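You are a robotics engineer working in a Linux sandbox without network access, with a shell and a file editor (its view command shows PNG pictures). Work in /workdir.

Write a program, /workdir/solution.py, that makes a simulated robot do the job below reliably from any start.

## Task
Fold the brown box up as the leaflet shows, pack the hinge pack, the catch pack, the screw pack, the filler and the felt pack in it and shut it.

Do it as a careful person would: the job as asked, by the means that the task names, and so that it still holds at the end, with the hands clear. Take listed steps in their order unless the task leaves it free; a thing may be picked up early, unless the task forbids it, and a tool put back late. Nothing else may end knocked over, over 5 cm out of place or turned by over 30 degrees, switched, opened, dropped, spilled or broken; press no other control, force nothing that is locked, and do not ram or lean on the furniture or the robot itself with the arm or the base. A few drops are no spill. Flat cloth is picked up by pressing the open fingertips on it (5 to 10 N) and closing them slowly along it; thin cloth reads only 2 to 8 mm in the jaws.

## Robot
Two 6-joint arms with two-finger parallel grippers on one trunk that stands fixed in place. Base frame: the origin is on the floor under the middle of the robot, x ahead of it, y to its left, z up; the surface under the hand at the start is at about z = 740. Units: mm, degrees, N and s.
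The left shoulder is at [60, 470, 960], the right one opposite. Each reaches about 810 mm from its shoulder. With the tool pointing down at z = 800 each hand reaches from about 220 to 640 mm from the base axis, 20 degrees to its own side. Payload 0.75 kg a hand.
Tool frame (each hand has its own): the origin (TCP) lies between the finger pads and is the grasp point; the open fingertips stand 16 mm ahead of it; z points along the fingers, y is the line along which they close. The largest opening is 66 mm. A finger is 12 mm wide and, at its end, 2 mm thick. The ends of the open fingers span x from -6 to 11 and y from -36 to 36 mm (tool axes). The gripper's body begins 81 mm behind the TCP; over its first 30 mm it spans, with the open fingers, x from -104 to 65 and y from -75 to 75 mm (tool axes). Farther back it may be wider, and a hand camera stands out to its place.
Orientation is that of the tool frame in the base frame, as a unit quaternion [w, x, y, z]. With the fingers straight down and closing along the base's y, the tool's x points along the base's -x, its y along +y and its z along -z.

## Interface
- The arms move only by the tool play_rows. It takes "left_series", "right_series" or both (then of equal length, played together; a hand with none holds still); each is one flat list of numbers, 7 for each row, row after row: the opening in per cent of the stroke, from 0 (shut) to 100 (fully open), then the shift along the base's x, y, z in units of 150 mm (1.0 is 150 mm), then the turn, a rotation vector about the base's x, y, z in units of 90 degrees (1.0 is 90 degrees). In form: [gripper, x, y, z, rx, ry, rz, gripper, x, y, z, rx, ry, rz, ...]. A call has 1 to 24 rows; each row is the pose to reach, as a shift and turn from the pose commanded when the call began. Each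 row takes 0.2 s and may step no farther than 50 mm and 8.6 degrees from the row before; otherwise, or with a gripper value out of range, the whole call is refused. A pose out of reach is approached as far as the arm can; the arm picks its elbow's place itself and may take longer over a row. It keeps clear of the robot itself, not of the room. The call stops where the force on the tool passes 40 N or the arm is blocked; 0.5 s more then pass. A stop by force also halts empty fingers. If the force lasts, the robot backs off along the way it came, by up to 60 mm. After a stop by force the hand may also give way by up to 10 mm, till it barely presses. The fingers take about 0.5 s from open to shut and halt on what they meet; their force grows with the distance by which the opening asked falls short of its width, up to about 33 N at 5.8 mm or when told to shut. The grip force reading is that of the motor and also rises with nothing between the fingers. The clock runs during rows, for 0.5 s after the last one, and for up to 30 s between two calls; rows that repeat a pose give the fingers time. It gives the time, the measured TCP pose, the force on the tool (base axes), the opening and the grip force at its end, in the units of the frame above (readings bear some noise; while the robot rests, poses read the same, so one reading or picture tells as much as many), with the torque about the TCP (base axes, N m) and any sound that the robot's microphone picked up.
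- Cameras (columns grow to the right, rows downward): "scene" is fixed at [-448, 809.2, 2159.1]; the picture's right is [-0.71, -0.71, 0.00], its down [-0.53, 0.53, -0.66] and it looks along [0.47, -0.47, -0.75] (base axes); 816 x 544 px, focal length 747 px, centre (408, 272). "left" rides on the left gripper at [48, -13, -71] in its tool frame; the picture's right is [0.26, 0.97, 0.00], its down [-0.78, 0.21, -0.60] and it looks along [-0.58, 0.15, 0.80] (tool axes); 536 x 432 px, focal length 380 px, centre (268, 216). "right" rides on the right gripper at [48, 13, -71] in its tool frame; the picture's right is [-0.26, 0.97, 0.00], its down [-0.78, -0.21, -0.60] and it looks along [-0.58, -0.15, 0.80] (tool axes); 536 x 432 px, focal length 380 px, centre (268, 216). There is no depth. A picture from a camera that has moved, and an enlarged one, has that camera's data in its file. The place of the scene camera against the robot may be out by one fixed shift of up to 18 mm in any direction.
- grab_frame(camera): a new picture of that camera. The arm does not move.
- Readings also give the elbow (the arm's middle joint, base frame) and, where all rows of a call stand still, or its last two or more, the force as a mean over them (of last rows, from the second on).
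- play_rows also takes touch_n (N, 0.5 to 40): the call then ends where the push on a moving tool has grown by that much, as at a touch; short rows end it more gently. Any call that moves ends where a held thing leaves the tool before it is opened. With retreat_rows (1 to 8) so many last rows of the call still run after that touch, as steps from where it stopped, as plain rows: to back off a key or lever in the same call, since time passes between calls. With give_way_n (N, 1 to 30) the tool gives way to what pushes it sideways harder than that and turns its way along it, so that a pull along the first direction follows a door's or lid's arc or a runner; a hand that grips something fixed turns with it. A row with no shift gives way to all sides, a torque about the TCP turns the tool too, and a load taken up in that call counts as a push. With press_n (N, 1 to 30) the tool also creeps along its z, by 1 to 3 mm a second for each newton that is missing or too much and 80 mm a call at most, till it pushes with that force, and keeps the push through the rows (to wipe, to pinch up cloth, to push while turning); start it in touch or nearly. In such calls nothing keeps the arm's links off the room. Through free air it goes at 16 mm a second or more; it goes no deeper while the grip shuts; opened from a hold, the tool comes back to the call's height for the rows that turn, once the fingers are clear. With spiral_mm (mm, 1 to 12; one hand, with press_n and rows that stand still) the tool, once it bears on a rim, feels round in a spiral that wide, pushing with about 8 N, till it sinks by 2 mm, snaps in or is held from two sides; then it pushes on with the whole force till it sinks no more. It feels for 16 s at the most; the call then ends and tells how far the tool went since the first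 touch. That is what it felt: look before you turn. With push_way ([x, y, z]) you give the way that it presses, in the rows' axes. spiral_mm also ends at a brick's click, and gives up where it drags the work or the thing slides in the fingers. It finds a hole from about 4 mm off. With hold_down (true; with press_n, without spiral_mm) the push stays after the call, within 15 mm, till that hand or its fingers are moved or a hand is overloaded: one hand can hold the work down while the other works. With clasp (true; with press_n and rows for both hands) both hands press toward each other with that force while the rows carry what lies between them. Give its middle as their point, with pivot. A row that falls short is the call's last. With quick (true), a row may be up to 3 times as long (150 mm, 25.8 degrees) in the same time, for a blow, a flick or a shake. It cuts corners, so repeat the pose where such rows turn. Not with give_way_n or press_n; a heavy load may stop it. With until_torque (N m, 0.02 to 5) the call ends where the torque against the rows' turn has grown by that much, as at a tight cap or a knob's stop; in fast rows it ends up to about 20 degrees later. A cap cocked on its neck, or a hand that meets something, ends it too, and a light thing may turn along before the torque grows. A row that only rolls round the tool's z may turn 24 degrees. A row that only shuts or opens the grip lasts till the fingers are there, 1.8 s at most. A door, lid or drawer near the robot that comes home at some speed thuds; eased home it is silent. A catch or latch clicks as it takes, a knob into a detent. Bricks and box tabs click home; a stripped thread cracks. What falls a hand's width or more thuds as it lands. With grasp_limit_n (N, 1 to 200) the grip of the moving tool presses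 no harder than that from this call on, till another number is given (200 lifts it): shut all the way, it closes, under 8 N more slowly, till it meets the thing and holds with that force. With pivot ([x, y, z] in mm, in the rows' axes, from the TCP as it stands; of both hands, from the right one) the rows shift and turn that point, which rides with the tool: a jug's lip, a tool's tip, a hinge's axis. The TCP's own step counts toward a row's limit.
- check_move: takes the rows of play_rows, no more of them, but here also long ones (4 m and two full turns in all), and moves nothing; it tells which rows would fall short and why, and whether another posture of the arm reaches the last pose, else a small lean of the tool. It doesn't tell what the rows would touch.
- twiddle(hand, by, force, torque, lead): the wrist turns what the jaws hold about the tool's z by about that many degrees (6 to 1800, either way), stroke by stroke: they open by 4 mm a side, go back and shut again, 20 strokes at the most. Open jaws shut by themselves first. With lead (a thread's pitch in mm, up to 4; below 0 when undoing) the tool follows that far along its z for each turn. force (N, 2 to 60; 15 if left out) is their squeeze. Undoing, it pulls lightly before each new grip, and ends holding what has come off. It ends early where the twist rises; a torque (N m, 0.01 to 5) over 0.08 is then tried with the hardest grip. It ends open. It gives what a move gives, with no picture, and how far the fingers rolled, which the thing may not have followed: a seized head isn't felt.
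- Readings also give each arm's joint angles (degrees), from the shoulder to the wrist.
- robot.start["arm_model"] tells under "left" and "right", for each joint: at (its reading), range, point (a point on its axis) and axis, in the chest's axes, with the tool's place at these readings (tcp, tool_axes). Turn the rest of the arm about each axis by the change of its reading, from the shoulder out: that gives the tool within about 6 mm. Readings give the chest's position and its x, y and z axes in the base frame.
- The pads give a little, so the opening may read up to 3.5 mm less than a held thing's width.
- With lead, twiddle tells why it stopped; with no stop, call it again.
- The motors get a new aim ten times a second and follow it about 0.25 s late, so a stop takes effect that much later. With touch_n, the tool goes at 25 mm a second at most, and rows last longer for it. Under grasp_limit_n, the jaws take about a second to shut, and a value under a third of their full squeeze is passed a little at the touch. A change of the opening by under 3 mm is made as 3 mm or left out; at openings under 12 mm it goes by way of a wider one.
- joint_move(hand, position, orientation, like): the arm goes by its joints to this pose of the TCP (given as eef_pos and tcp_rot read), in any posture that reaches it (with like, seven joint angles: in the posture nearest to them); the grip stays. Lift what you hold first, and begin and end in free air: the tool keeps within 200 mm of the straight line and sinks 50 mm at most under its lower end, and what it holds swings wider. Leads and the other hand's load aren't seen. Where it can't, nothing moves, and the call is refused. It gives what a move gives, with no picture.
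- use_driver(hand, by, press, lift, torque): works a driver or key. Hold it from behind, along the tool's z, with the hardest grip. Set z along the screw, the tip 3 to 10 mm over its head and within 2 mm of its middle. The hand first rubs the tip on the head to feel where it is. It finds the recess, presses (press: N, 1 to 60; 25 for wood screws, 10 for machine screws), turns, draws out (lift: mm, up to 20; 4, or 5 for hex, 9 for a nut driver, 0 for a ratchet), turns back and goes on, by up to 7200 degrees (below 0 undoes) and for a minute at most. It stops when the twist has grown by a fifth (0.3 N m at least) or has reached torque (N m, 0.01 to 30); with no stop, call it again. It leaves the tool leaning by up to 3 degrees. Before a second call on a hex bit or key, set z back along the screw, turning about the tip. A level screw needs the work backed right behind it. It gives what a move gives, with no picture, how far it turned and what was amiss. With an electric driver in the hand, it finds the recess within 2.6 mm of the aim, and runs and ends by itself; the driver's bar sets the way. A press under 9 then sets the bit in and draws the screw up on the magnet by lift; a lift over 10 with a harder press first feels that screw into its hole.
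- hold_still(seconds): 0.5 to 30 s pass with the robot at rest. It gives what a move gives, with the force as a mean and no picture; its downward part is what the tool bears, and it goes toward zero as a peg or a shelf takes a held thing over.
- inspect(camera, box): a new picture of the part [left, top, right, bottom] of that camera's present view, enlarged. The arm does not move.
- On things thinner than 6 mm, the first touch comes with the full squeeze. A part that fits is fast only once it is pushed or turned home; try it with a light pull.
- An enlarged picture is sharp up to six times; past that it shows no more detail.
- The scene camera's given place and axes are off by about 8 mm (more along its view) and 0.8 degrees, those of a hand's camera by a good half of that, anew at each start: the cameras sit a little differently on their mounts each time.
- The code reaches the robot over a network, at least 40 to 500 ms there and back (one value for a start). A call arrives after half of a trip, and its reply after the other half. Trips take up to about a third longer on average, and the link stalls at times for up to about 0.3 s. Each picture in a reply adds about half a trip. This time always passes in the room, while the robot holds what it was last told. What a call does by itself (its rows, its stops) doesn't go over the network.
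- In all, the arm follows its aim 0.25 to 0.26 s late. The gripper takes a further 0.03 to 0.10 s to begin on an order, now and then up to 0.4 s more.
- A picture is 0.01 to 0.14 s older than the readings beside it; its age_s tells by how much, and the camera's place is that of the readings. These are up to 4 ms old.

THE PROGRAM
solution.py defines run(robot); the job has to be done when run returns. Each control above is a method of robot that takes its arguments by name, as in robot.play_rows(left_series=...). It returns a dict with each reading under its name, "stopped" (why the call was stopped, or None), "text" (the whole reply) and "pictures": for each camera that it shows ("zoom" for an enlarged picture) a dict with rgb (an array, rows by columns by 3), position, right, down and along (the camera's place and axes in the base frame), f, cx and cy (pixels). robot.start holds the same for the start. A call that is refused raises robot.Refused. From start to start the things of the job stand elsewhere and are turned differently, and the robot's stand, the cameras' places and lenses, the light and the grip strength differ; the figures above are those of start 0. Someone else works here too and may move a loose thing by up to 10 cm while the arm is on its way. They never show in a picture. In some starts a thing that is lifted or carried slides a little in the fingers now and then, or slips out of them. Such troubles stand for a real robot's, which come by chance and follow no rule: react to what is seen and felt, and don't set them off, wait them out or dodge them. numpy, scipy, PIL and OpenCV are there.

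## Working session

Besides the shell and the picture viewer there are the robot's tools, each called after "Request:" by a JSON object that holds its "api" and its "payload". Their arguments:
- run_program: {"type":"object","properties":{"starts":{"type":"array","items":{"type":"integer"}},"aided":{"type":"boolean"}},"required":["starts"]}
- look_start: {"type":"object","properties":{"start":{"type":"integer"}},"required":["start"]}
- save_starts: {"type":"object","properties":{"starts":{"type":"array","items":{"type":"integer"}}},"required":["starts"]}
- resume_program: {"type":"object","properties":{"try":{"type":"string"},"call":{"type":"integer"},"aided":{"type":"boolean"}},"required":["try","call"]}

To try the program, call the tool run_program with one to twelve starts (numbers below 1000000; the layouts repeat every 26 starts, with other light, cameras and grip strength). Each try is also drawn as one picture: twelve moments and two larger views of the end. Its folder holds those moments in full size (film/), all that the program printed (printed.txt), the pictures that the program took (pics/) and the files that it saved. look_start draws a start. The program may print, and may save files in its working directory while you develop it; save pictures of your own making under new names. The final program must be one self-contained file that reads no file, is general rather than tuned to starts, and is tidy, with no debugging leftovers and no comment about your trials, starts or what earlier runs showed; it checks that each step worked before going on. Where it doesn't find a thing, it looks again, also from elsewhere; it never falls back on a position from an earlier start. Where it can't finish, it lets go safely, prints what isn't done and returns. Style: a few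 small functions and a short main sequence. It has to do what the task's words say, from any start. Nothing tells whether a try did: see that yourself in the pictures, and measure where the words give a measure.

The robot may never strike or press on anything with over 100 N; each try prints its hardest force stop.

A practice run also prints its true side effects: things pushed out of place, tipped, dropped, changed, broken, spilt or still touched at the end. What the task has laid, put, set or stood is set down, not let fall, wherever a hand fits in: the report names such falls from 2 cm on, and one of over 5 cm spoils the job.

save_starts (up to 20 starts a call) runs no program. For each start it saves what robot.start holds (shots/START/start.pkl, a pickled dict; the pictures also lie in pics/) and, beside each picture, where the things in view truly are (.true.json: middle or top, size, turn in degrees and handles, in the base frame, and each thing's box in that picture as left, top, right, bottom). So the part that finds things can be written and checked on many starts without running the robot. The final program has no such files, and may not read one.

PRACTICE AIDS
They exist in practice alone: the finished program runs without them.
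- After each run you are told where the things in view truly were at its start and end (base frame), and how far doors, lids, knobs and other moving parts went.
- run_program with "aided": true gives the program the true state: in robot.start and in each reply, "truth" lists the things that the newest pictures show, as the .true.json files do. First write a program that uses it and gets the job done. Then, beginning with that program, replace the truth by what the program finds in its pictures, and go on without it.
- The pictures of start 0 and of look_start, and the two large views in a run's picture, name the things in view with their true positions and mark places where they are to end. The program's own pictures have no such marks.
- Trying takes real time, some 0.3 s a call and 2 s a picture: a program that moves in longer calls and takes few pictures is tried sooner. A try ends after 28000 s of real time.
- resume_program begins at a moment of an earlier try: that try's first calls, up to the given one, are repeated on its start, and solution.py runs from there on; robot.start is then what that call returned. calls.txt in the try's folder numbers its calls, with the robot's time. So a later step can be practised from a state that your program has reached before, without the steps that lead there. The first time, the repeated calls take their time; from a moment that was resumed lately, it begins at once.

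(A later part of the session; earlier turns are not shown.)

```bash
cd /workdir; ls -la . dev; ls runs | tail -5
```

```text
.:
total 60
drwxr-xr-x  7 agent agent  4096 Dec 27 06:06 .
drwxr-xr-x 22 root  root   4096 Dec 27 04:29 ..
drwxr-xr-x  2 agent agent  4096 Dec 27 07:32 dev
drwxr-xr-x  2 agent agent  4096 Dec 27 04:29 pics
drwxr-xr-x 37 agent agent  4096 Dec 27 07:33 runs
drwxr-xr-x 22 agent agent  4096 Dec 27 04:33 shots
-rw-r--r--  1 agent agent 23528 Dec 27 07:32 solution.py
drwxr-xr-x  3 agent agent  4096 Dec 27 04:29 start0

dev:
total 200
drwxr-xr-x 2 agent agent 4096 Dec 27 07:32 .
drwxr-xr-x 7 agent agent 4096 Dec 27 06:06 ..
-rw-r--r-- 1 agent agent  622 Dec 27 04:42 an1.py
-rw-r--r-- 1 agent agent 2080 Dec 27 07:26 an10.py
-rw-r--r-- 1 agent agent 4462 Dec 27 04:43 an2.py
-rw-r--r-- 1 agent agent 2201 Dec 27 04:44 an3.py
-rw-r--r-- 1 agent agent  961 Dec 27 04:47 an4.py
-rw-r--r-- 1 agent agent  470 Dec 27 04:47 an5.py
-rw-r--r-- 1 agent agent  850 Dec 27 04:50 an6.py
-rw-r--r-- 1 agent agent  865 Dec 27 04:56 an7.py
-rw-r--r-- 1 agent agent  574 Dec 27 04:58 an8.py
-rw-r--r-- 1 agent agent 2045 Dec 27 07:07 an9.py
-rw-r--r-- 1 agent agent 2550 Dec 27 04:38 base.py
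-rw-r--r-- 1 agent agent 5257 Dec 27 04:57 base2.py
-rw-r--r-- 1 agent agent 7796 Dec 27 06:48 base3.py
-rw-r--r-- 1 agent agent 1962 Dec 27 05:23 box.py
-rw-r--r-- 1 agent agent 1237 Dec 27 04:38 e1.py
-rw-r--r-- 1 agent agent 1424 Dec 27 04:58 e2.py
-rw-r--r-- 1 agent agent 1134 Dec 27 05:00 e3.py
-rw-r--r-- 1 agent agent 1664 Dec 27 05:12 e4.py
-rw-r--r-- 1 agent agent  790 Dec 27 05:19 e5.py
-rw-r--r-- 1 agent agent 1091 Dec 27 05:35 e6.py
-rw-r--r-- 1 agent agent 4085 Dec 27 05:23 fake.py
-rwxr-xr-x 1 agent agent  328 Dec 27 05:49 fk.sh
-rw-r--r-- 1 agent agent 1228 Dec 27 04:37 geo.py
-rw-r--r-- 1 agent agent 1766 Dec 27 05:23 geom.py
-rw-r--r-- 1 agent agent 2597 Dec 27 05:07 kin.py
-rwxr-xr-x 1 agent agent  803 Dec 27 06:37 lg.sh
-rwxr-xr-x 1 agent agent   92 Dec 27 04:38 mk.sh
-rw-r--r-- 1 agent agent  691 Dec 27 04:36 mont.py
-rw-r--r-- 1 agent agent  963 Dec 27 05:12 rec.py
-rw-r--r-- 1 agent agent  695 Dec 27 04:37 rect.py
-rw-r--r-- 1 agent agent 4882 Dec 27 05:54 seq1.py
-rw-r--r-- 1 agent agent 3303 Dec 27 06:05 seq1a.py
-rw-r--r-- 1 agent agent 2741 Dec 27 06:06 seq2.py
-rw-r--r-- 1 agent agent 2601 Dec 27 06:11 seq2a.py
-rw-r--r-- 1 agent agent 1018 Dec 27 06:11 seq3.py
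-rw-r--r-- 1 agent agent  872 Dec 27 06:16 seq3a.py
-rw-r--r-- 1 agent agent 1507 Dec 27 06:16 seq4.py
-rw-r--r-- 1 agent agent 5959 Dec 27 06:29 seq5.py
-rw-r--r-- 1 agent agent  139 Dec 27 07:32 seq6.py
-rw-r--r-- 1 agent agent 4098 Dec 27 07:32 seq6a.py
-rw-r--r-- 1 agent agent 3356 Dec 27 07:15 seq6b.py
-rw-r--r-- 1 agent agent 1049 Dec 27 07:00 srch.py
030_start1
031_start1
032_start1
033_start1
034_start1
```

```bash
cd /workdir/dev; cat mk.sh; echo ------; cat kin.py; echo ------; cat box.py; echo ------; cat base3.py
```

```text
#!/bin/bash
cd /workdir/dev; for f in "$@"; do cat $f.py; echo; echo; done > ../solution.py
------
import numpy as np
from scipy.spatial.transform import Rotation as Rot

SIDE = {"left": -1.0, "right": 1.0}
LIMITS = np.array([[-175, 175], [-104, 70], [2, 178], [-175, 175], [-105, 126], [-175, 175]], float)


def unit(v):
    v = np.asarray(v, float)
    return v / np.linalg.norm(v)


def turn(axis, degrees):
    return Rot.from_rotvec(unit(axis) * np.radians(degrees)).as_matrix()


def ry(a):
    c, s = np.cos(np.radians(a)), np.sin(np.radians(a))
    return np.array([[c, 0, s], [0, 1, 0], [-s, 0, c]])


def rz(a):
    c, s = np.cos(np.radians(a)), np.sin(np.radians(a))
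    return np.array([[c, -s, 0], [s, c, 0], [0, 0, 1]])


def forward(hand, q):
    s = SIDE[hand]
    upper = rz(s * q[0]) @ ry(q[1])
    fore = upper @ ry(q[2])
    R = fore @ rz(s * q[3]) @ ry(q[4]) @ rz(s * q[5])
    p = np.array([60, -s * 470, 960]) + upper @ [60, 0, 300] + 300 * fore[:, 2] + 200 * R[:, 2]
    return p, R


def inverse(hand, p, R, flip=False):
    s = SIDE[hand]
    w = p - 200 * R[:, 2] - [60, -s * 470, 960]
    d, a = np.linalg.norm(w), np.hypot(60, 300)
    if d > a + 299.5:
        return None
    q0 = np.degrees(np.arctan2(w[1], w[0]))
    lean = np.degrees(np.arctan2(np.hypot(w[0], w[1]), w[2]) - np.arccos((a * a + d * d - 9e4) / (2 * a * d)))
    bend = 180 - np.degrees(np.arccos((a * a + 9e4 - d * d) / (600 * a)))
    M = (rz(q0) @ ry(lean + bend)).T @ R
    k = -1 if flip else 1
    q3 = np.degrees(np.arctan2(k * M[1, 2], k * M[0, 2]))
    q4 = k * np.degrees(np.arccos(np.clip(M[2, 2], -1, 1)))
    q5 = np.degrees(np.arctan2(k * M[2, 1], -k * M[2, 0]))
    return np.array([s * q0, lean - 11.31, bend + 11.31, s * q3, q4, s * q5])


def margin(q):
    return -99 if q is None else min((q - LIMITS[:, 0]).min(), (LIMITS[:, 1] - q).min(), q[2] - 25)


def nearest(hand, p, R, like):
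    """Joint angles for a pose, in the wrist posture that lies nearest to like."""
    options = [q for q in (inverse(hand, p, R), inverse(hand, p, R, True)) if margin(q) >= 0]
    return min(options, key=lambda q: np.abs(q - like).sum()) if options else None


def tool(az, tilt, roll=0):
    """Fingers lean by tilt from straight down toward the azimuth az; roll 0 has the camera underneath."""
    return rz(az) @ ry(180 - tilt) @ rz(roll)


def jacobian(hand, q):
    """Shift (mm) and turn (rad) of the tool for a radian of each joint."""
    p, R = forward(hand, q)
    columns = []
    for step in np.eye(6) * 1e-3:
        p1, R1 = forward(hand, q + step)
        columns.append(np.r_[p1 - p, Rot.from_matrix(R1 @ R.T).as_rotvec()] / np.radians(1e-3))
    return np.array(columns).T
------
def mirrored(half):
    return half + [(-u, v) for u, v in half[::-1]]


def make_panels():
    """For each panel: its parent, a point of its crease, the way it points from there, its flat outline."""
    panels = {
        "base": (None, None, None, mirrored([(101.5, -101.5), (101.5, 101.5)])),
        "front": ("base", (0, -101.5), (0, -1), mirrored([(103, -154.7), (103, -101.5)])),
        "top": ("front", (0, -154.7), (0, -1), mirrored([(99.5, -161.2), (99.5, -154.7)])),
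        "inner": ("top", (0, -161.2), (0, -1), mirrored([(96.5, -213.5), (99.5, -161.2)])),
        "back": ("base", (0, 101.5), (0, 1), mirrored([(101.5, 101.5), (101.5, 154.6)])),
        "lid": ("back", (0, 154.6), (0, 1), mirrored([(97.5, 154.6), (97.5, 347.8)])),
        "flap": ("lid", (0, 347.8), (0, 1), mirrored([(92, 347.8), (80, 392)])),
    }
    ear = [(104.5, 98.2), (153.3, 98.2), (153.3, 139), (143.5, 158.5), (104.5, 158.5)]
    wing = [(97, 161), (105, 162.5), (115, 168), (125, 179), (134, 193), (142, 210), (142, 322), (97, 339.5)]
    for s in (1, -1):
        shaped = lambda outline, t=1: [(s * u, t * v) for u, v in outline][::s * t]
        panels["side", s] = ("base", (101.5 * s, 0), (s, 0), shaped([(101.5, -100), (155, -100), (155, 100), (101.5, 100)]))
        panels["wing", s] = ("lid", (97 * s, 0), (s, 0), shaped(wing))
        for t in (1, -1):
            panels["ear", s, t] = (("side", s), (0, 98.2 * t), (0, t), shaped(ear, t))
    return panels


PANELS = make_panels()


def panel_frames(angles):
    """Turn and shift that take each panel from the flat blank's mid-plane to its place in the box's frame."""
    frames = {"base": (np.eye(3), np.array([0, 0, 1.5]))}
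    for name, (parent, point, way, _) in list(PANELS.items())[1:]:
        R, t = frames[parent]
        fold, point = turn([way[1], -way[0], 0], angles.get(name, 0)), np.array([*point, 0])
        frames[name] = (R @ fold, t + R @ (point - fold @ point))
    return frames
------
import pickle, time
np.set_printoptions(suppress=True,precision=1,linewidth=200)
FAKE=None;HANDS=('left','right');STIFF=np.array([300,320,420,120,120,40.])
LAG=np.array([[.2,2.4,.7,.3,.4,.45],[-.25,.2,-.5,-.5,-.3,-.3]])
CAL={4:{'left':([0.67,0.32,-0.62,-2.6,-0.63,-1.0],[-5.62,-1.41,-0.7]),'right':([0.65,0.17,-0.13,-2.02,-0.55,-2.5],[-2.14,3.02,0.19])},
     1:{'left':([1.42,0.63,-0.25,-4.96,-1.33,1.0],[-4.5,-3.51,3.39]),'right':([-0.64,-0.15,-0.3,1.85,-2.01,-3.5],[-9.63,0.45,-0.9])}}
def quat(q): return Rot.from_quat([q[1],q[2],q[3],q[0]]).as_matrix()
def log(*a):
    with open('log.txt','a') as f: print(*a,file=f)
class Arm:
    def __init__(s,bot,h,cal):
        s.bot,s.h=bot,h;s.offset,s.shift=map(np.array,cal);s.lag=LAG.copy();s.way=np.zeros(6);s.grip=bot.last[h+'_opening']/.66 if bot.last[h+'_finger_force']<2 else 0.;s.grip=min(s.grip,100.);s.force=np.zeros(3);s.resync()
    def resync(s):
        s.q=s.joints();s.aim=s.pose();s.sent=(np.array(s.bot.last[s.h+'_eef_pos']),quat(s.bot.last[s.h+'_tcp_rot']));s.way[:]=0;s.force=np.zeros(3)
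    def joints(s): return np.array(s.bot.last[s.h+'_joint angles'])[[0,1,3,4,5,6]]+s.offset
    def pose(s):
        q=s.joints();pa,Ra=forward(s.h,q-s.offset);pb,Rb=forward(s.h,q)
        return s.bot.last[s.h+'_eef_pos']+pb-pa+s.shift,Rb@Ra.T@quat(s.bot.last[s.h+'_tcp_rot'])
    def order(s,p,R,f):
        q=nearest(s.h,p-s.shift,R,s.q)
        if q is None: raise RuntimeError(f'reach {s.h} {p} {inverse(s.h,p-s.shift,R)}')
        give=np.degrees(jacobian(s.h,q).T@np.r_[f,np.cross(16*R[:,2],f)]/1000/STIFF)
        s.way=np.clip(s.way+(q-s.q)/.06,-1,1);s.q=q
        s.qc=q+give-s.offset-s.lag.mean(0)-(s.lag[1]-s.lag[0])/2*s.way
        a,B=forward(s.h,s.qc);return a+[-.3,-.3*SIDE[s.h],.5],B
    def learn(s,before):
        now=s.joints()
        for j in range(6):
            if abs(s.way[j])==1 and (now[j]-before[j])*s.way[j]>-.05 and (abs(now[j]-before[j])>.1 or (s.q[j]-now[j])*s.way[j]>0):
                k=int(s.way[j]>0);s.lag[k,j]=np.clip(s.lag[k,j]+now[j]-s.q[j],LAG[k,j]-1.2,LAG[k,j]+1.2)
    def path(s,ways,step,ang):
        (p,R),g,f,out=s.aim,s.grip,s.force,[]
        for w in ways:
            w=tuple(w)+(None,)*4
            p1,R1,g,f1=[b if a is None else a for a,b in zip(w,(p,R,g,f))];p1,f1=np.array(p1,float),np.array(f1,float)
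            rv=Rot.from_matrix(R1@R.T).as_rotvec()
            n=max(1,int(np.ceil(max(np.linalg.norm(p1-p)/step,np.linalg.norm(f1-f)/4,np.degrees(np.linalg.norm(rv))/ang))))
            for i in range(1,n+1): out.append((p+(p1-p)*i/n,Rot.from_rotvec(rv*i/n).as_matrix()@R,g,f+(f1-f)*i/n))
            p,R,f=p1,R1,f1
        return out
class Bot:
    def __init__(s,robot,start):
        s.r=robot;s.last=robot.start;s.angles={};s.next_angles={};s.tag='';s.arm={h:Arm(s,h,CAL[start][h]) for h in HANDS}
    def go(s,left=None,right=None,step=24,ang=5.5,free=False,to=None,**kw):
        s.next_angles={**s.angles,**(to or {})}
        P={h:s.arm[h].path(w,step,ang) for h,w in(('left',left),('right',right)) if w}
        n=max(len(v) for v in P.values())
        for h in P: P[h]+= [P[h][-1]]*(n-len(P[h]))
        if FAKE: FAKE.check(s,P,s.tag)
        s.angles=s.next_angles
        rows=[{h:(*s.arm[h].order(P[h][i][0],P[h][i][1],P[h][i][3]),P[h][i][2]) for h in P} for i in range(n)]
        for h in P: A=s.arm[h];p,R,A.grip,A.force=P[h][-1];A.aim=(p,R)
        rows=s.split(rows);k=int(np.ceil(len(rows)/np.ceil(len(rows)/24)))
        while rows:
            a={};before={};now,rows=rows[:k],rows[k:]
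            for h in P:
                A=s.arm[h];p0,R0=A.sent;before[h]=A.joints()
                a[h+'_series']=[float(x) for row in now for x in (row[h][2],*((row[h][0]-p0)/150),*(Rot.from_matrix(row[h][1]@R0.T).as_rotvec()/(np.pi/2)))]
                A.sent=now[-1][h][:2]
            r=s.last=s.r.play_rows(**a,**kw)
            odd=[l for l in r['text'].split('\n') if not l.startswith(('clock','left_','right_','chest','left joints','right joints'))]
            if odd or r['stopped']: log('ODD',r['clock'],odd)
            if r['stopped'] and 'left the tool' in r['stopped']:
                for h in P: s.arm[h].sent=(np.array(r[h+'_eef_pos']),quat(r[h+'_tcp_rot']))
                rows=s.split(now[int(r['stopped'].split()[3])-1:]+rows)
            elif r['stopped'] or any('out of reach' in l for l in odd): raise RuntimeError('stopped')
        if free:
            for h in P: s.arm[h].learn(before[h])
    def split(s,old):
        rows=[];prev={h:s.arm[h].sent for h in old[0]}
        for new in old:
            rv={h:Rot.from_matrix(new[h][1]@prev[h][1].T).as_rotvec() for h in new}
            m=int(np.ceil(max(max(np.linalg.norm(new[h][0]-prev[h][0])/49.5,np.degrees(np.linalg.norm(rv[h]))/8.5,1) for h in new)))
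            for j in range(1,m+1): rows.append({h:(prev[h][0]+(new[h][0]-prev[h][0])*j/m,Rot.from_rotvec(rv[h]*j/m).as_matrix()@prev[h][1],new[h][2]) for h in new})
            prev=new
        return rows
    def jump(s,h,p,R,*_):
        A=s.arm[h];a,B=A.order(p,R,np.zeros(3))
        s.last=s.r.joint_move(hand=h,position=[float(x) for x in a],orientation=[float(x) for x in np.roll(Rot.from_matrix(B).as_quat(),1)],like=[float(x) for x in np.insert(A.qc,2,0)])
        A.sent=(a,B);A.aim=(p,R);A.force=np.zeros(3)
    def settle(s,*hands,n=3,tol=.8):
        for i in range(n):
            off=[h for h in hands if np.linalg.norm(s.arm[h].aim[0]-s.arm[h].pose()[0])>tol]
            if not off: break
            for h in off:
                A=s.arm[h];e=A.q-A.joints();A.way=np.where(np.abs(e)>[.04,.04,.06,.15,.1,.3],np.sign(e),0)
            s.go(free=True,**{h:[(None,)] for h in off})
    def pic(s,cam,box=None):
        r=s.r.inspect(camera=cam,box=[int(x) for x in box]) if box is not None else s.r.grab_frame(camera=cam)
        s.last=dict(s.last,truth=r.get('truth'));return list(r['pictures'].values())[0]
    def zoom(s,p,size=150):
        c=s.r.start['pictures'].get('scene') or s.pic('scene');d=np.array(p)-c['position'];z=d@c['along'];x=c['cx']+c['f']*(d@c['right'])/z;y=c['cy']+c['f']*(d@c['down'])/z;w=size*c['f']/z
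        return s.pic('scene',[max(0,x-1.5*w),max(0,y-w),min(816,x+1.5*w),min(544,y+w)])
    def state(s):
        T={t['name']:t for t in s.last.get('truth') or []};b=T.get('brown box',{})
        return f"{b.get('centre')} {b.get('yaw')} t{b.get('tilt')} "+' '.join(f"{''.join(w[0] for w in n[10:].split())}={t['now']:.1f}" for n,t in T.items() if abs(t.get('now',0))>.4)
    def say(s,h,tag='',tip=(3.5,0,16)):
        A=s.arm[h];p,R=A.pose();c,C=A.aim
        log(tag,h[0],'tip',s.B.T@(p+R@tip-s.c),'err',s.B.T@(p+R@tip-c-C@tip),'F',(s.B.T@s.last[h+'_ft_force']).round(),'op',s.last[h+'_opening'],s.last[h+'_finger_force'],s.state())
    def truth_frame(s):
        if FAKE: return
        T={t['name']:t for t in s.last.get('truth') or []};A=[];Bq=[]
        known={'brown box front wall':(0,-101.5),'brown box back wall':(0,101.5),'brown box right side':(101.5,0),'brown box left side':(-101.5,0)}
        for n,uv in known.items():
            if n in T: A.append(uv);Bq.append(T[n]['pivot'][:2])
        if 'brown box' not in T: return
        A.append((0,0));Bq.append(T['brown box']['centre'][:2]);A=np.array(A,float);Bq=np.array(Bq,float);a=A-A.mean(0);c=Bq-Bq.mean(0)
        y=T['brown box']['yaw'];w=100.**2*.5
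        yaw=np.degrees(np.arctan2((a[:,0]*c[:,1]-a[:,1]*c[:,0]).sum()+w*np.sin(np.radians(y)),(a*c).sum()+w*np.cos(np.radians(y))))
        s.frame(Bq.mean(0)-rz(yaw)[:2,:2]@A.mean(0),yaw)
    def frame(s,c,yaw): s.c=np.array([*c,740.]);s.B=rz(yaw)
    def W(s,u,v,z): return s.c+s.B@[u,v,z]
def at(p,R,tip=(3.5,0,16),g=None,f=None):
    return (np.array(p)-R@tip,R,g,f)
def axes(z,y):
    z=unit(z);y=unit(y-z*np.dot(y,z));return np.array([np.cross(y,z),y,z]).T
```

```bash
cd /workdir/dev; cat rec.py; echo ------; cat seq5.py; echo ------; cat seq6a.py; echo ------; cat seq6.py
```

```text
import pickle, os, time
class Rec:
    """Records every call; answers the first n calls from an earlier record when resuming."""
    def __init__(s,robot,old=None,n=0):
        s.robot=robot;s.Refused=robot.Refused;s.start=robot.start;s.old=[];s.i=0;s.out=open('rec.pkl','wb')
        if old:
            with open(f'/workdir/runs/{old}/rec.pkl','rb') as f:
                s.start=pickle.load(f);s.old=[pickle.load(f) for _ in range(n)]
        pickle.dump(s.start,s.out)
    def __getattr__(s,name):
        def call(**kw):
            if s.i<len(s.old):
                n,k,r=s.old[s.i]
                if n!=name or repr(k)[:2000]!=repr(kw)[:2000]: log('REPLAY DIFFERS',s.i+1,n,name)
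            else:
                try: r=getattr(s.robot,name)(**kw)
                except s.Refused as e: r=str(e)
            s.i+=1;pickle.dump((name,kw,r),s.out);s.out.flush()
            if isinstance(r,str): raise s.Refused(r)
            return r
        return call
------
def cs(a): return np.cos(np.radians(a)),np.sin(np.radians(a))
SHUT=(4,0,16)
def lowtip(R,y=0):
    return (10 if R[2,0]<-.08 else -2 if R[2,0]>.08 else 4,y,16)
def hold(b,h,u,v,R,force=25,over=110):
    t=lowtip(R);W=b.W
    b.go(**{h:[at(W(u,v,over),R,t,g=0),at(W(u,v,14),R,t)]},free=True);b.settle(h,n=1,tol=2)
    b.go(**{h:[at(W(u,v,3),R,t),at(W(u,v,3),R,t,f=[0,0,-force])]},step=8);b.say(h,'hold',t)
def let_go(b,h,up=110):
    p,R=b.arm[h].aim;b.go(**{h:[(p,R,None,[0,0,0]),(p+[0,0,up],R)]})
def other(h): return 'left' if h=='right' else 'right'
def against(b,h,ways,**k):
    """moves h while the other hand, which holds the work down, pushes back"""
    o=other(h);A=b.arm[o];rows=b.arm[h].path(ways,k.pop('step',24),5.5)
    b.go(**{h:rows,o:[(None,None,None,[-f[0],-f[1],A.force[2]]) for *_,f in rows]},step=45,**k)
def wait(b,t):
    while t>0: b.last=b.r.hold_still(seconds=min(t,30));t-=30
def on(b,panel,uv,angles,out=0):
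    R,t=panel_frames(angles)[panel];return b.W(*(R@[*uv,-1.5-out]+t))
def slide(b,c,yaw,spots=((0,-60),(0,230))):
    b.tag='slide';b.truth_frame();c0=b.c[:2].copy();y0=np.degrees(np.arctan2(b.B[1,0],b.B[0,0]));dy=(yaw-y0+180)%360-180
    pt=lambda uv,k,z: np.r_[c0+(c-c0)*k+rz(y0+dy*k)[:2,:2]@uv,740+z]
    R={'left':tool(-65,32),'right':tool(55,25)};T={h:lowtip(R[h]) for h in HANDS};S=dict(zip(HANDS,spots))
    both=lambda f,**k:b.go(**{h:f(h) for h in HANDS},**k)
    for h in HANDS: b.jump(h,*at(pt(S[h],0,110),R[h],T[h]))
    both(lambda h:[at(pt(S[h],0,100),R[h],T[h],g=0),at(pt(S[h],0,12),R[h],T[h])],free=True)
    both(lambda h:[at(pt(S[h],0,3),R[h],T[h]),at(pt(S[h],0,3),R[h],T[h],f=[0,0,-10])],step=8)
    for h in HANDS:b.say(h,'press',T[h])
    both(lambda h:[at(pt(S[h],k,3),R[h],T[h],f=4*unit(pt(S[h],1,0)-pt(S[h],0,0))+[0,0,-10]) for k in np.linspace(0,1,12)],step=15)
    b.frame(c,yaw)
    for h in HANDS:b.say(h,'slid',T[h])
    both(lambda h:[(None,None,None,b.arm[h].force+.8*(b.arm[h].aim[0]-b.arm[h].pose()[0])*[1,1,0])])
    for h in HANDS:b.say(h,'slid',T[h])
    both(lambda h:[(None,None,None,[0,0,0]),at(pt(S[h],1,110),R[h],T[h])]);b.pic('scene');b.truth_frame();log(b.c,b.B[:2,0])
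def side(b,h,s):
    b.tag=f'side{s}';b.truth_frame();W=b.W;B=b.B;t=SIDE[h];lean=28 if s>0 else 42
    c,n=cs(lean);R=B@turn([0,s,0],6)@axes([0,-t*n,-c],np.array([t,0,0]));tip=(10,33*s*t,16);go=lambda left,**k:b.go(**{h:left},**k)
    P=lambda r,a,dz=0,out=0: b.W(s*(101.5+r*cs(a)[0]+out*cs(a)[1]),V,1.5+r*cs(a)[1]-out*cs(a)[0]+dz)
    def force(a,N,F): c,n=cs(a);return B@[s*(-N*c-F*n),0,-N*n+F*c]
    V=(25 if s>0 else 50)*t
    go([at(W(s*163,V,90),R,tip,g=100),at(W(s*163,V,10),R,tip)],free=True);b.settle(h);b.say(h,'over',tip)
    for N,arc in((15,(4,8,12,15,18,21)),(10,(4,8,12,16,22,28,35,42,50))):
        go([at(W(s*162,V,.5),R,tip,f=[0,0,-2])],step=4)
        against(b,h,[at(W(s*155,V,.5),R,tip,f=force(0,2,-2)),at(W(s*155,V,.5),R,tip,f=force(0,N,-1))],step=4);b.say(h,'edge',tip)
        against(b,h,[at(P(53.5,a,0,1.2),R,tip,f=force(a,N-a/10,min(5,a/2))) for a in arc],to={('side',s):arc[-1]});b.say(h,f'lift',tip);a=arc[-1]
        against(b,h,[at(P(53.5,a*.7,0,1.2),R,tip,f=force(a*.7,5,1)),at(P(64,a*.55),R,tip,f=[0,0,0])],to={('side',s):a*.4},step=6);b.say(h,'off',tip)
        if N==15: go([at(W(s*163,V,8),R,tip)],step=10)
    b.truth_frame();V=45*t;o=other(h);let_go(b,o,10);hold(b,o,-20*s,-40*t,b.arm[o].aim[1],25,20)
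    go([at(W(s*165,V,25),R,tip),at(W(s*163,V,6),R,tip)],step=12)
    way=[at(P(53.5,a,-d,1.5),R,tip,f=force(a,N,F)) for a,d,N,F in [(20,13,0,0),(22,13,4,2),(32,13,4,4),(45,13,3,4),(60,12,1,4)]]
    against(b,h,way,step=6,to={('side',s):60});b.say(h,'half',tip)
    against(b,h,[at(P(45,a,0,1.5),R,tip,f=force(a,0,F)) for a,F in ((75,4),(90,4),(105,4),(120,5),(132,6),(142,10),(150,14))],step=8,to={('side',s):151});b.say(h,f'pushed',tip)
    for i in range(2): wait(b,6);b.say(h,f'held',tip)
    against(b,h,[at(P(47,a,0,4),R,tip,f=[0,0,0]) for a in [*range(140,65,-15),70]],step=10,to={('side',s):90});b.say(h,'back',tip)
    go([at(P(50,70,55,4),R,tip)],step=15)
def wall_point(b,s,sa,z,i,v): C,S=cs(sa);return b.W(s*(101.5+z*C-i*S),v,1.5+z*S+i*C)
def ear(b,h,s,t,lean,hlean,sa=85,top=154):
    b.tag=f'ear{s}{t}';b.truth_frame();W=b.W;B=b.B;go=lambda left,**k:b.go(**{h:left},**k);o=other(h)
    c,n=cs(hlean);H=B@turn([0,s,0],90-sa)@axes([0,t*n,-c],np.array([-t,0,0]))
    c,n=cs(lean);R=B@axes([0,-t*n,-c],np.array([t,0,0]));e=('ear',s,t)
    def sweep(a,r,z=36):
        c,n=cs(a);return at(wall_point(b,s,sa,z,r*n-1.5*c-9*np.clip(c*4,-1,1),t*(98.2+r*c+1.5*n+6*np.clip(n*4,-1,1))),R,SHUT,g=0)
    b.go(**{o:[at(wall_point(b,s,sa,90,0,-t*50),H,SHUT,g=50)],h:[sweep(-45,56,85)]},free=True)
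    b.go(**{o:[at(wall_point(b,s,sa,34,0,-t*20),H,SHUT)],h:[sweep(-45,56)]},free=True,step=15);b.settle(o,h,n=2,tol=1.5)
    b.go(**{o:[(None,None,0)]*3+[(None,None,0,[0,0,-8])]});b.say(o,'pinched',SHUT)
    go([sweep(*x) for x in((-30,54),(-10,50),(15,46),(30,43),(45,42))],step=8,to={e:45});b.say(h,'45',SHUT)
    go([sweep(a,42) for a in(60,75,90)],step=8,to={e:90});b.say(h,'90',SHUT)
    go([sweep(a,42) for a in(105,120,135,top)],step=8,to={e:top});b.say(h,'top',SHUT)
    wait(b,8);b.say(h,'held',SHUT)
    go([sweep(a,42) for a in(130,110,90,72)],step=10,to={e:85});b.say(h,'back',SHUT)
    b.go(**{o:[(None,None,0,[0,0,0]),(None,None,50),(None,None,50)]})
    b.go(**{k:[(b.arm[k].aim[0]+[0,0,60],)] for k in HANDS},step=15);b.say(h,'left',SHUT)
def part1(b):
    W=b.W
    slide(b,np.array([400,-5]),180)
    b.go(right=[at(W(-20,0,130),tool(80,42))],left=[at(W(100,-60,130),tool(-90,25))])
    hold(b,'right',-20,0,tool(80,42),30)
    side(b,'left',1);let_go(b,'right')
    b.go(right=[at(W(-90,90,130),tool(85,35))]);hold(b,'left',5,20,tool(-85,42),30)
    side(b,'right',-1);let_go(b,'left',90);b.zoom(W(0,0,0),200)
def part2(b):
    ear(b,'right',-1,1,25,42);ear(b,'right',1,1,28,40);ear(b,'left',1,-1,28,40);ear(b,'left',-1,-1,30,42)
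    b.zoom(b.W(0,0,0),200)
------
SY=-1
def Rf(b,tilt): c,n=cs(tilt);return b.B@axes([0,n,-c],np.array([0,SY,0.]))
def front(b,h='left'):
    b.tag='front';b.truth_frame();W=b.W;B=b.B;go=lambda left,**k:b.go(**{h:left},**k)
    R=Rf(b,25);tip=(4,-33*SY,16);F=lambda y,z:B@[0,y,z];N=7
    b.go(right=[at(W(0,45,110),tool(80,35))],left=[at(W(0,-170,130),b.arm[h].aim[1])]);b.jump(h,*at(W(0,-222,110),R,tip));hold(b,'right',0,45,tool(80,35),25)
    go([at(W(0,-222,90),R,tip,g=100),at(W(0,-222,10),R,tip)],free=True);b.settle(h);b.say(h,'over',tip)
    for k in range(2):
        go([at(W(0,-221,1),R,tip,f=[0,0,-2])],step=4)
        against(b,h,[at(W(0,-213,1),R,tip,f=F(2,-2)),at(W(0,-213,1),R,tip,f=F(N,-1))],step=4);b.say(h,'edge',tip)
        for v,z,t in((-212,10,27),(-210,20,31),(-206,32,37),(-199,45,44),(-190,58,50)):
            against(b,h,[at(W(0,v,z),Rf(b,t),tip,f=F(N-z/20,2))],step=5);b.say(h,f'lift {z}',tip)
        against(b,h,[at(W(0,-203,38),Rf(b,45),tip,f=F(2,1)),at(W(0,-222,22),Rf(b,40),tip,f=[0,0,0])],to={'front':10},step=6);b.say(h,'off',tip)
        if k==0: go([at(W(0,-222,8),R,tip)],step=10)
    R=Rf(b,10);N=12
    go([at(W(0,-222,8),R,tip)],step=10)
    go([at(W(0,-221,.5),R,tip,f=[0,0,-2])],step=4)
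    against(b,h,[at(W(0,-213,.5),R,tip,f=F(2,-2)),at(W(0,-213,.5),R,tip,f=F(N,-1))],step=4);b.say(h,'edge3',tip)
    for v,z,t,n in((-212.5,10,16,12),(-211,20,24,12),(-207,32,33,11),(-200,45,42,9),(-190,58,48,6)):
        against(b,h,[at(W(0,v,z),Rf(b,t),tip,f=F(n,3.5-n*z/120))],step=5);b.say(h,f'lift {z}',tip)
    against(b,h,[at(W(0,-203,38),Rf(b,45),tip,f=F(2,1)),at(W(0,-222,22),Rf(b,40),tip,f=[0,0,0])],to={'front':10},step=6);b.say(h,'off',tip)
    R=Rf(b,42)
    go([at(W(0,-226,22),R,SHUT,g=0),at(W(0,-226,8),R,SHUT),at(W(0,-212,7),R,SHUT)],step=8);b.say(h,'under',SHUT)
    for A in((12,24,36),(48,60,72),(82,90)):
        against(b,h,[at(on(b,'inner',(0,-197),{'front':a},1),R,SHUT,f=F(2.5*cs(a)[1],2.5*cs(a)[0])) for a in A],step=12,to={'front':A[-1]});b.say(h,f'front {A[-1]}',SHUT)
def roll(b,h='left'):
    b.tag='roll';W=b.W;B=b.B;go=lambda left,**k:b.go(**{h:left},**k);F=lambda y,z:B@[0,y,z]
    for A in([(15,42,10),(30,40,25)],[(45,32,45),(60,25,62)],[(75,20,60),(90,15,0)],[(105,8,0),(120,0,0)],[(135,-4,0),(150,-5,0)],[(165,-5,0),(180,-4,0)]):
        ways=[]
        for psi,tilt,gap in A:
            ang={'front':90,'top':min(90,psi*.75),'inner':psi-min(90,psi*.75)};p=on(b,'inner',(0,-197),ang,0);vp=((p-b.c)@B)[1];c,n=cs(psi)
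            gap=gap or (vp+103)/cs(tilt)[0]
            ways.append(at(p,Rf(b,tilt),(4,SY*(gap/2+(1 if psi<90 else 0)),16),g=gap/.66,f=F(max(7*c,4),-7*n)))
        against(b,h,ways,step=8,to=ang);b.say(h,f'roll {psi}',SHUT)
        if psi in(60,120,180): b.zoom(W(0,-100,20),120)
    def raw(dz,g,n=3,**k):
        r=b.last=b.r.play_rows(left_series=[g,0,0,dz/150,0,0,0]*n,right_series=[0,0,0,0,0,0,0]*n,**k);b.say(h,f'raw {dz} {g} {k} {r["stopped"]}',SHUT)
        log([l for l in r['text'].split('\n') if not l.startswith(('clock','left','right','chest'))])
    raw(-8,0,5,grasp_limit_n=13)
    b.tag='press';b.truth_frame();let_go(b,'right',80)
    R=tool(22,45,-90);t=(4,0,16);U=74
    b.go(right=[at(W(U+10,20,120),R,t)]);b.jump('right',*at(W(U+10,0,120),R,t));b.pic('scene');b.truth_frame()
    b.go(right=[at(W(U+15,-80,100),R,t),at(W(U,-97,68),R,t)],free=True);b.settle('right');b.say('right','over',t)
    b.go(right=[at(W(U,-97,58),R,t,f=[0,0,-3])],step=4);b.say('right','on',t)
    for fz in (10,18,26,34,42):
        b.go(right=[(None,None,None,[0,0,-fz])]*2);b.say('right',f'down {fz}',t)
    b.zoom(W(40,-100,40),80)
    raw(0,0,4,grasp_limit_n=200);raw(0,20);raw(0,30)
    b.zoom(W(40,-100,40),80)
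    raw(0,0,4,grasp_limit_n=15)
    b.go(right=[(None,None,None,[0,0,0])]*2);b.say('right','unloaded',t)
    p=b.arm['right'].aim[0];b.go(right=[(p+[0,0,12],)]*2);b.say('right','up12',t)
    b.go(right=[(None,None,30)]*3);b.say('right','opened',t)
    let_go(b,'right',50);b.say('right','up',t)
    b.go(right=[at(W(60,60,130),R,t)])
    raw(0,45,4,grasp_limit_n=200);raw(45,45);raw(45,45);b.say(h,'up',SHUT);b.zoom(W(0,-100,20),120)
------
def run(robot):
    b=Bot(Rec(robot,None if FAKE else '033_start1',184),1);b.frame((407,13),169.56)
    part1(b);part2(b);front(b);roll(b)
```

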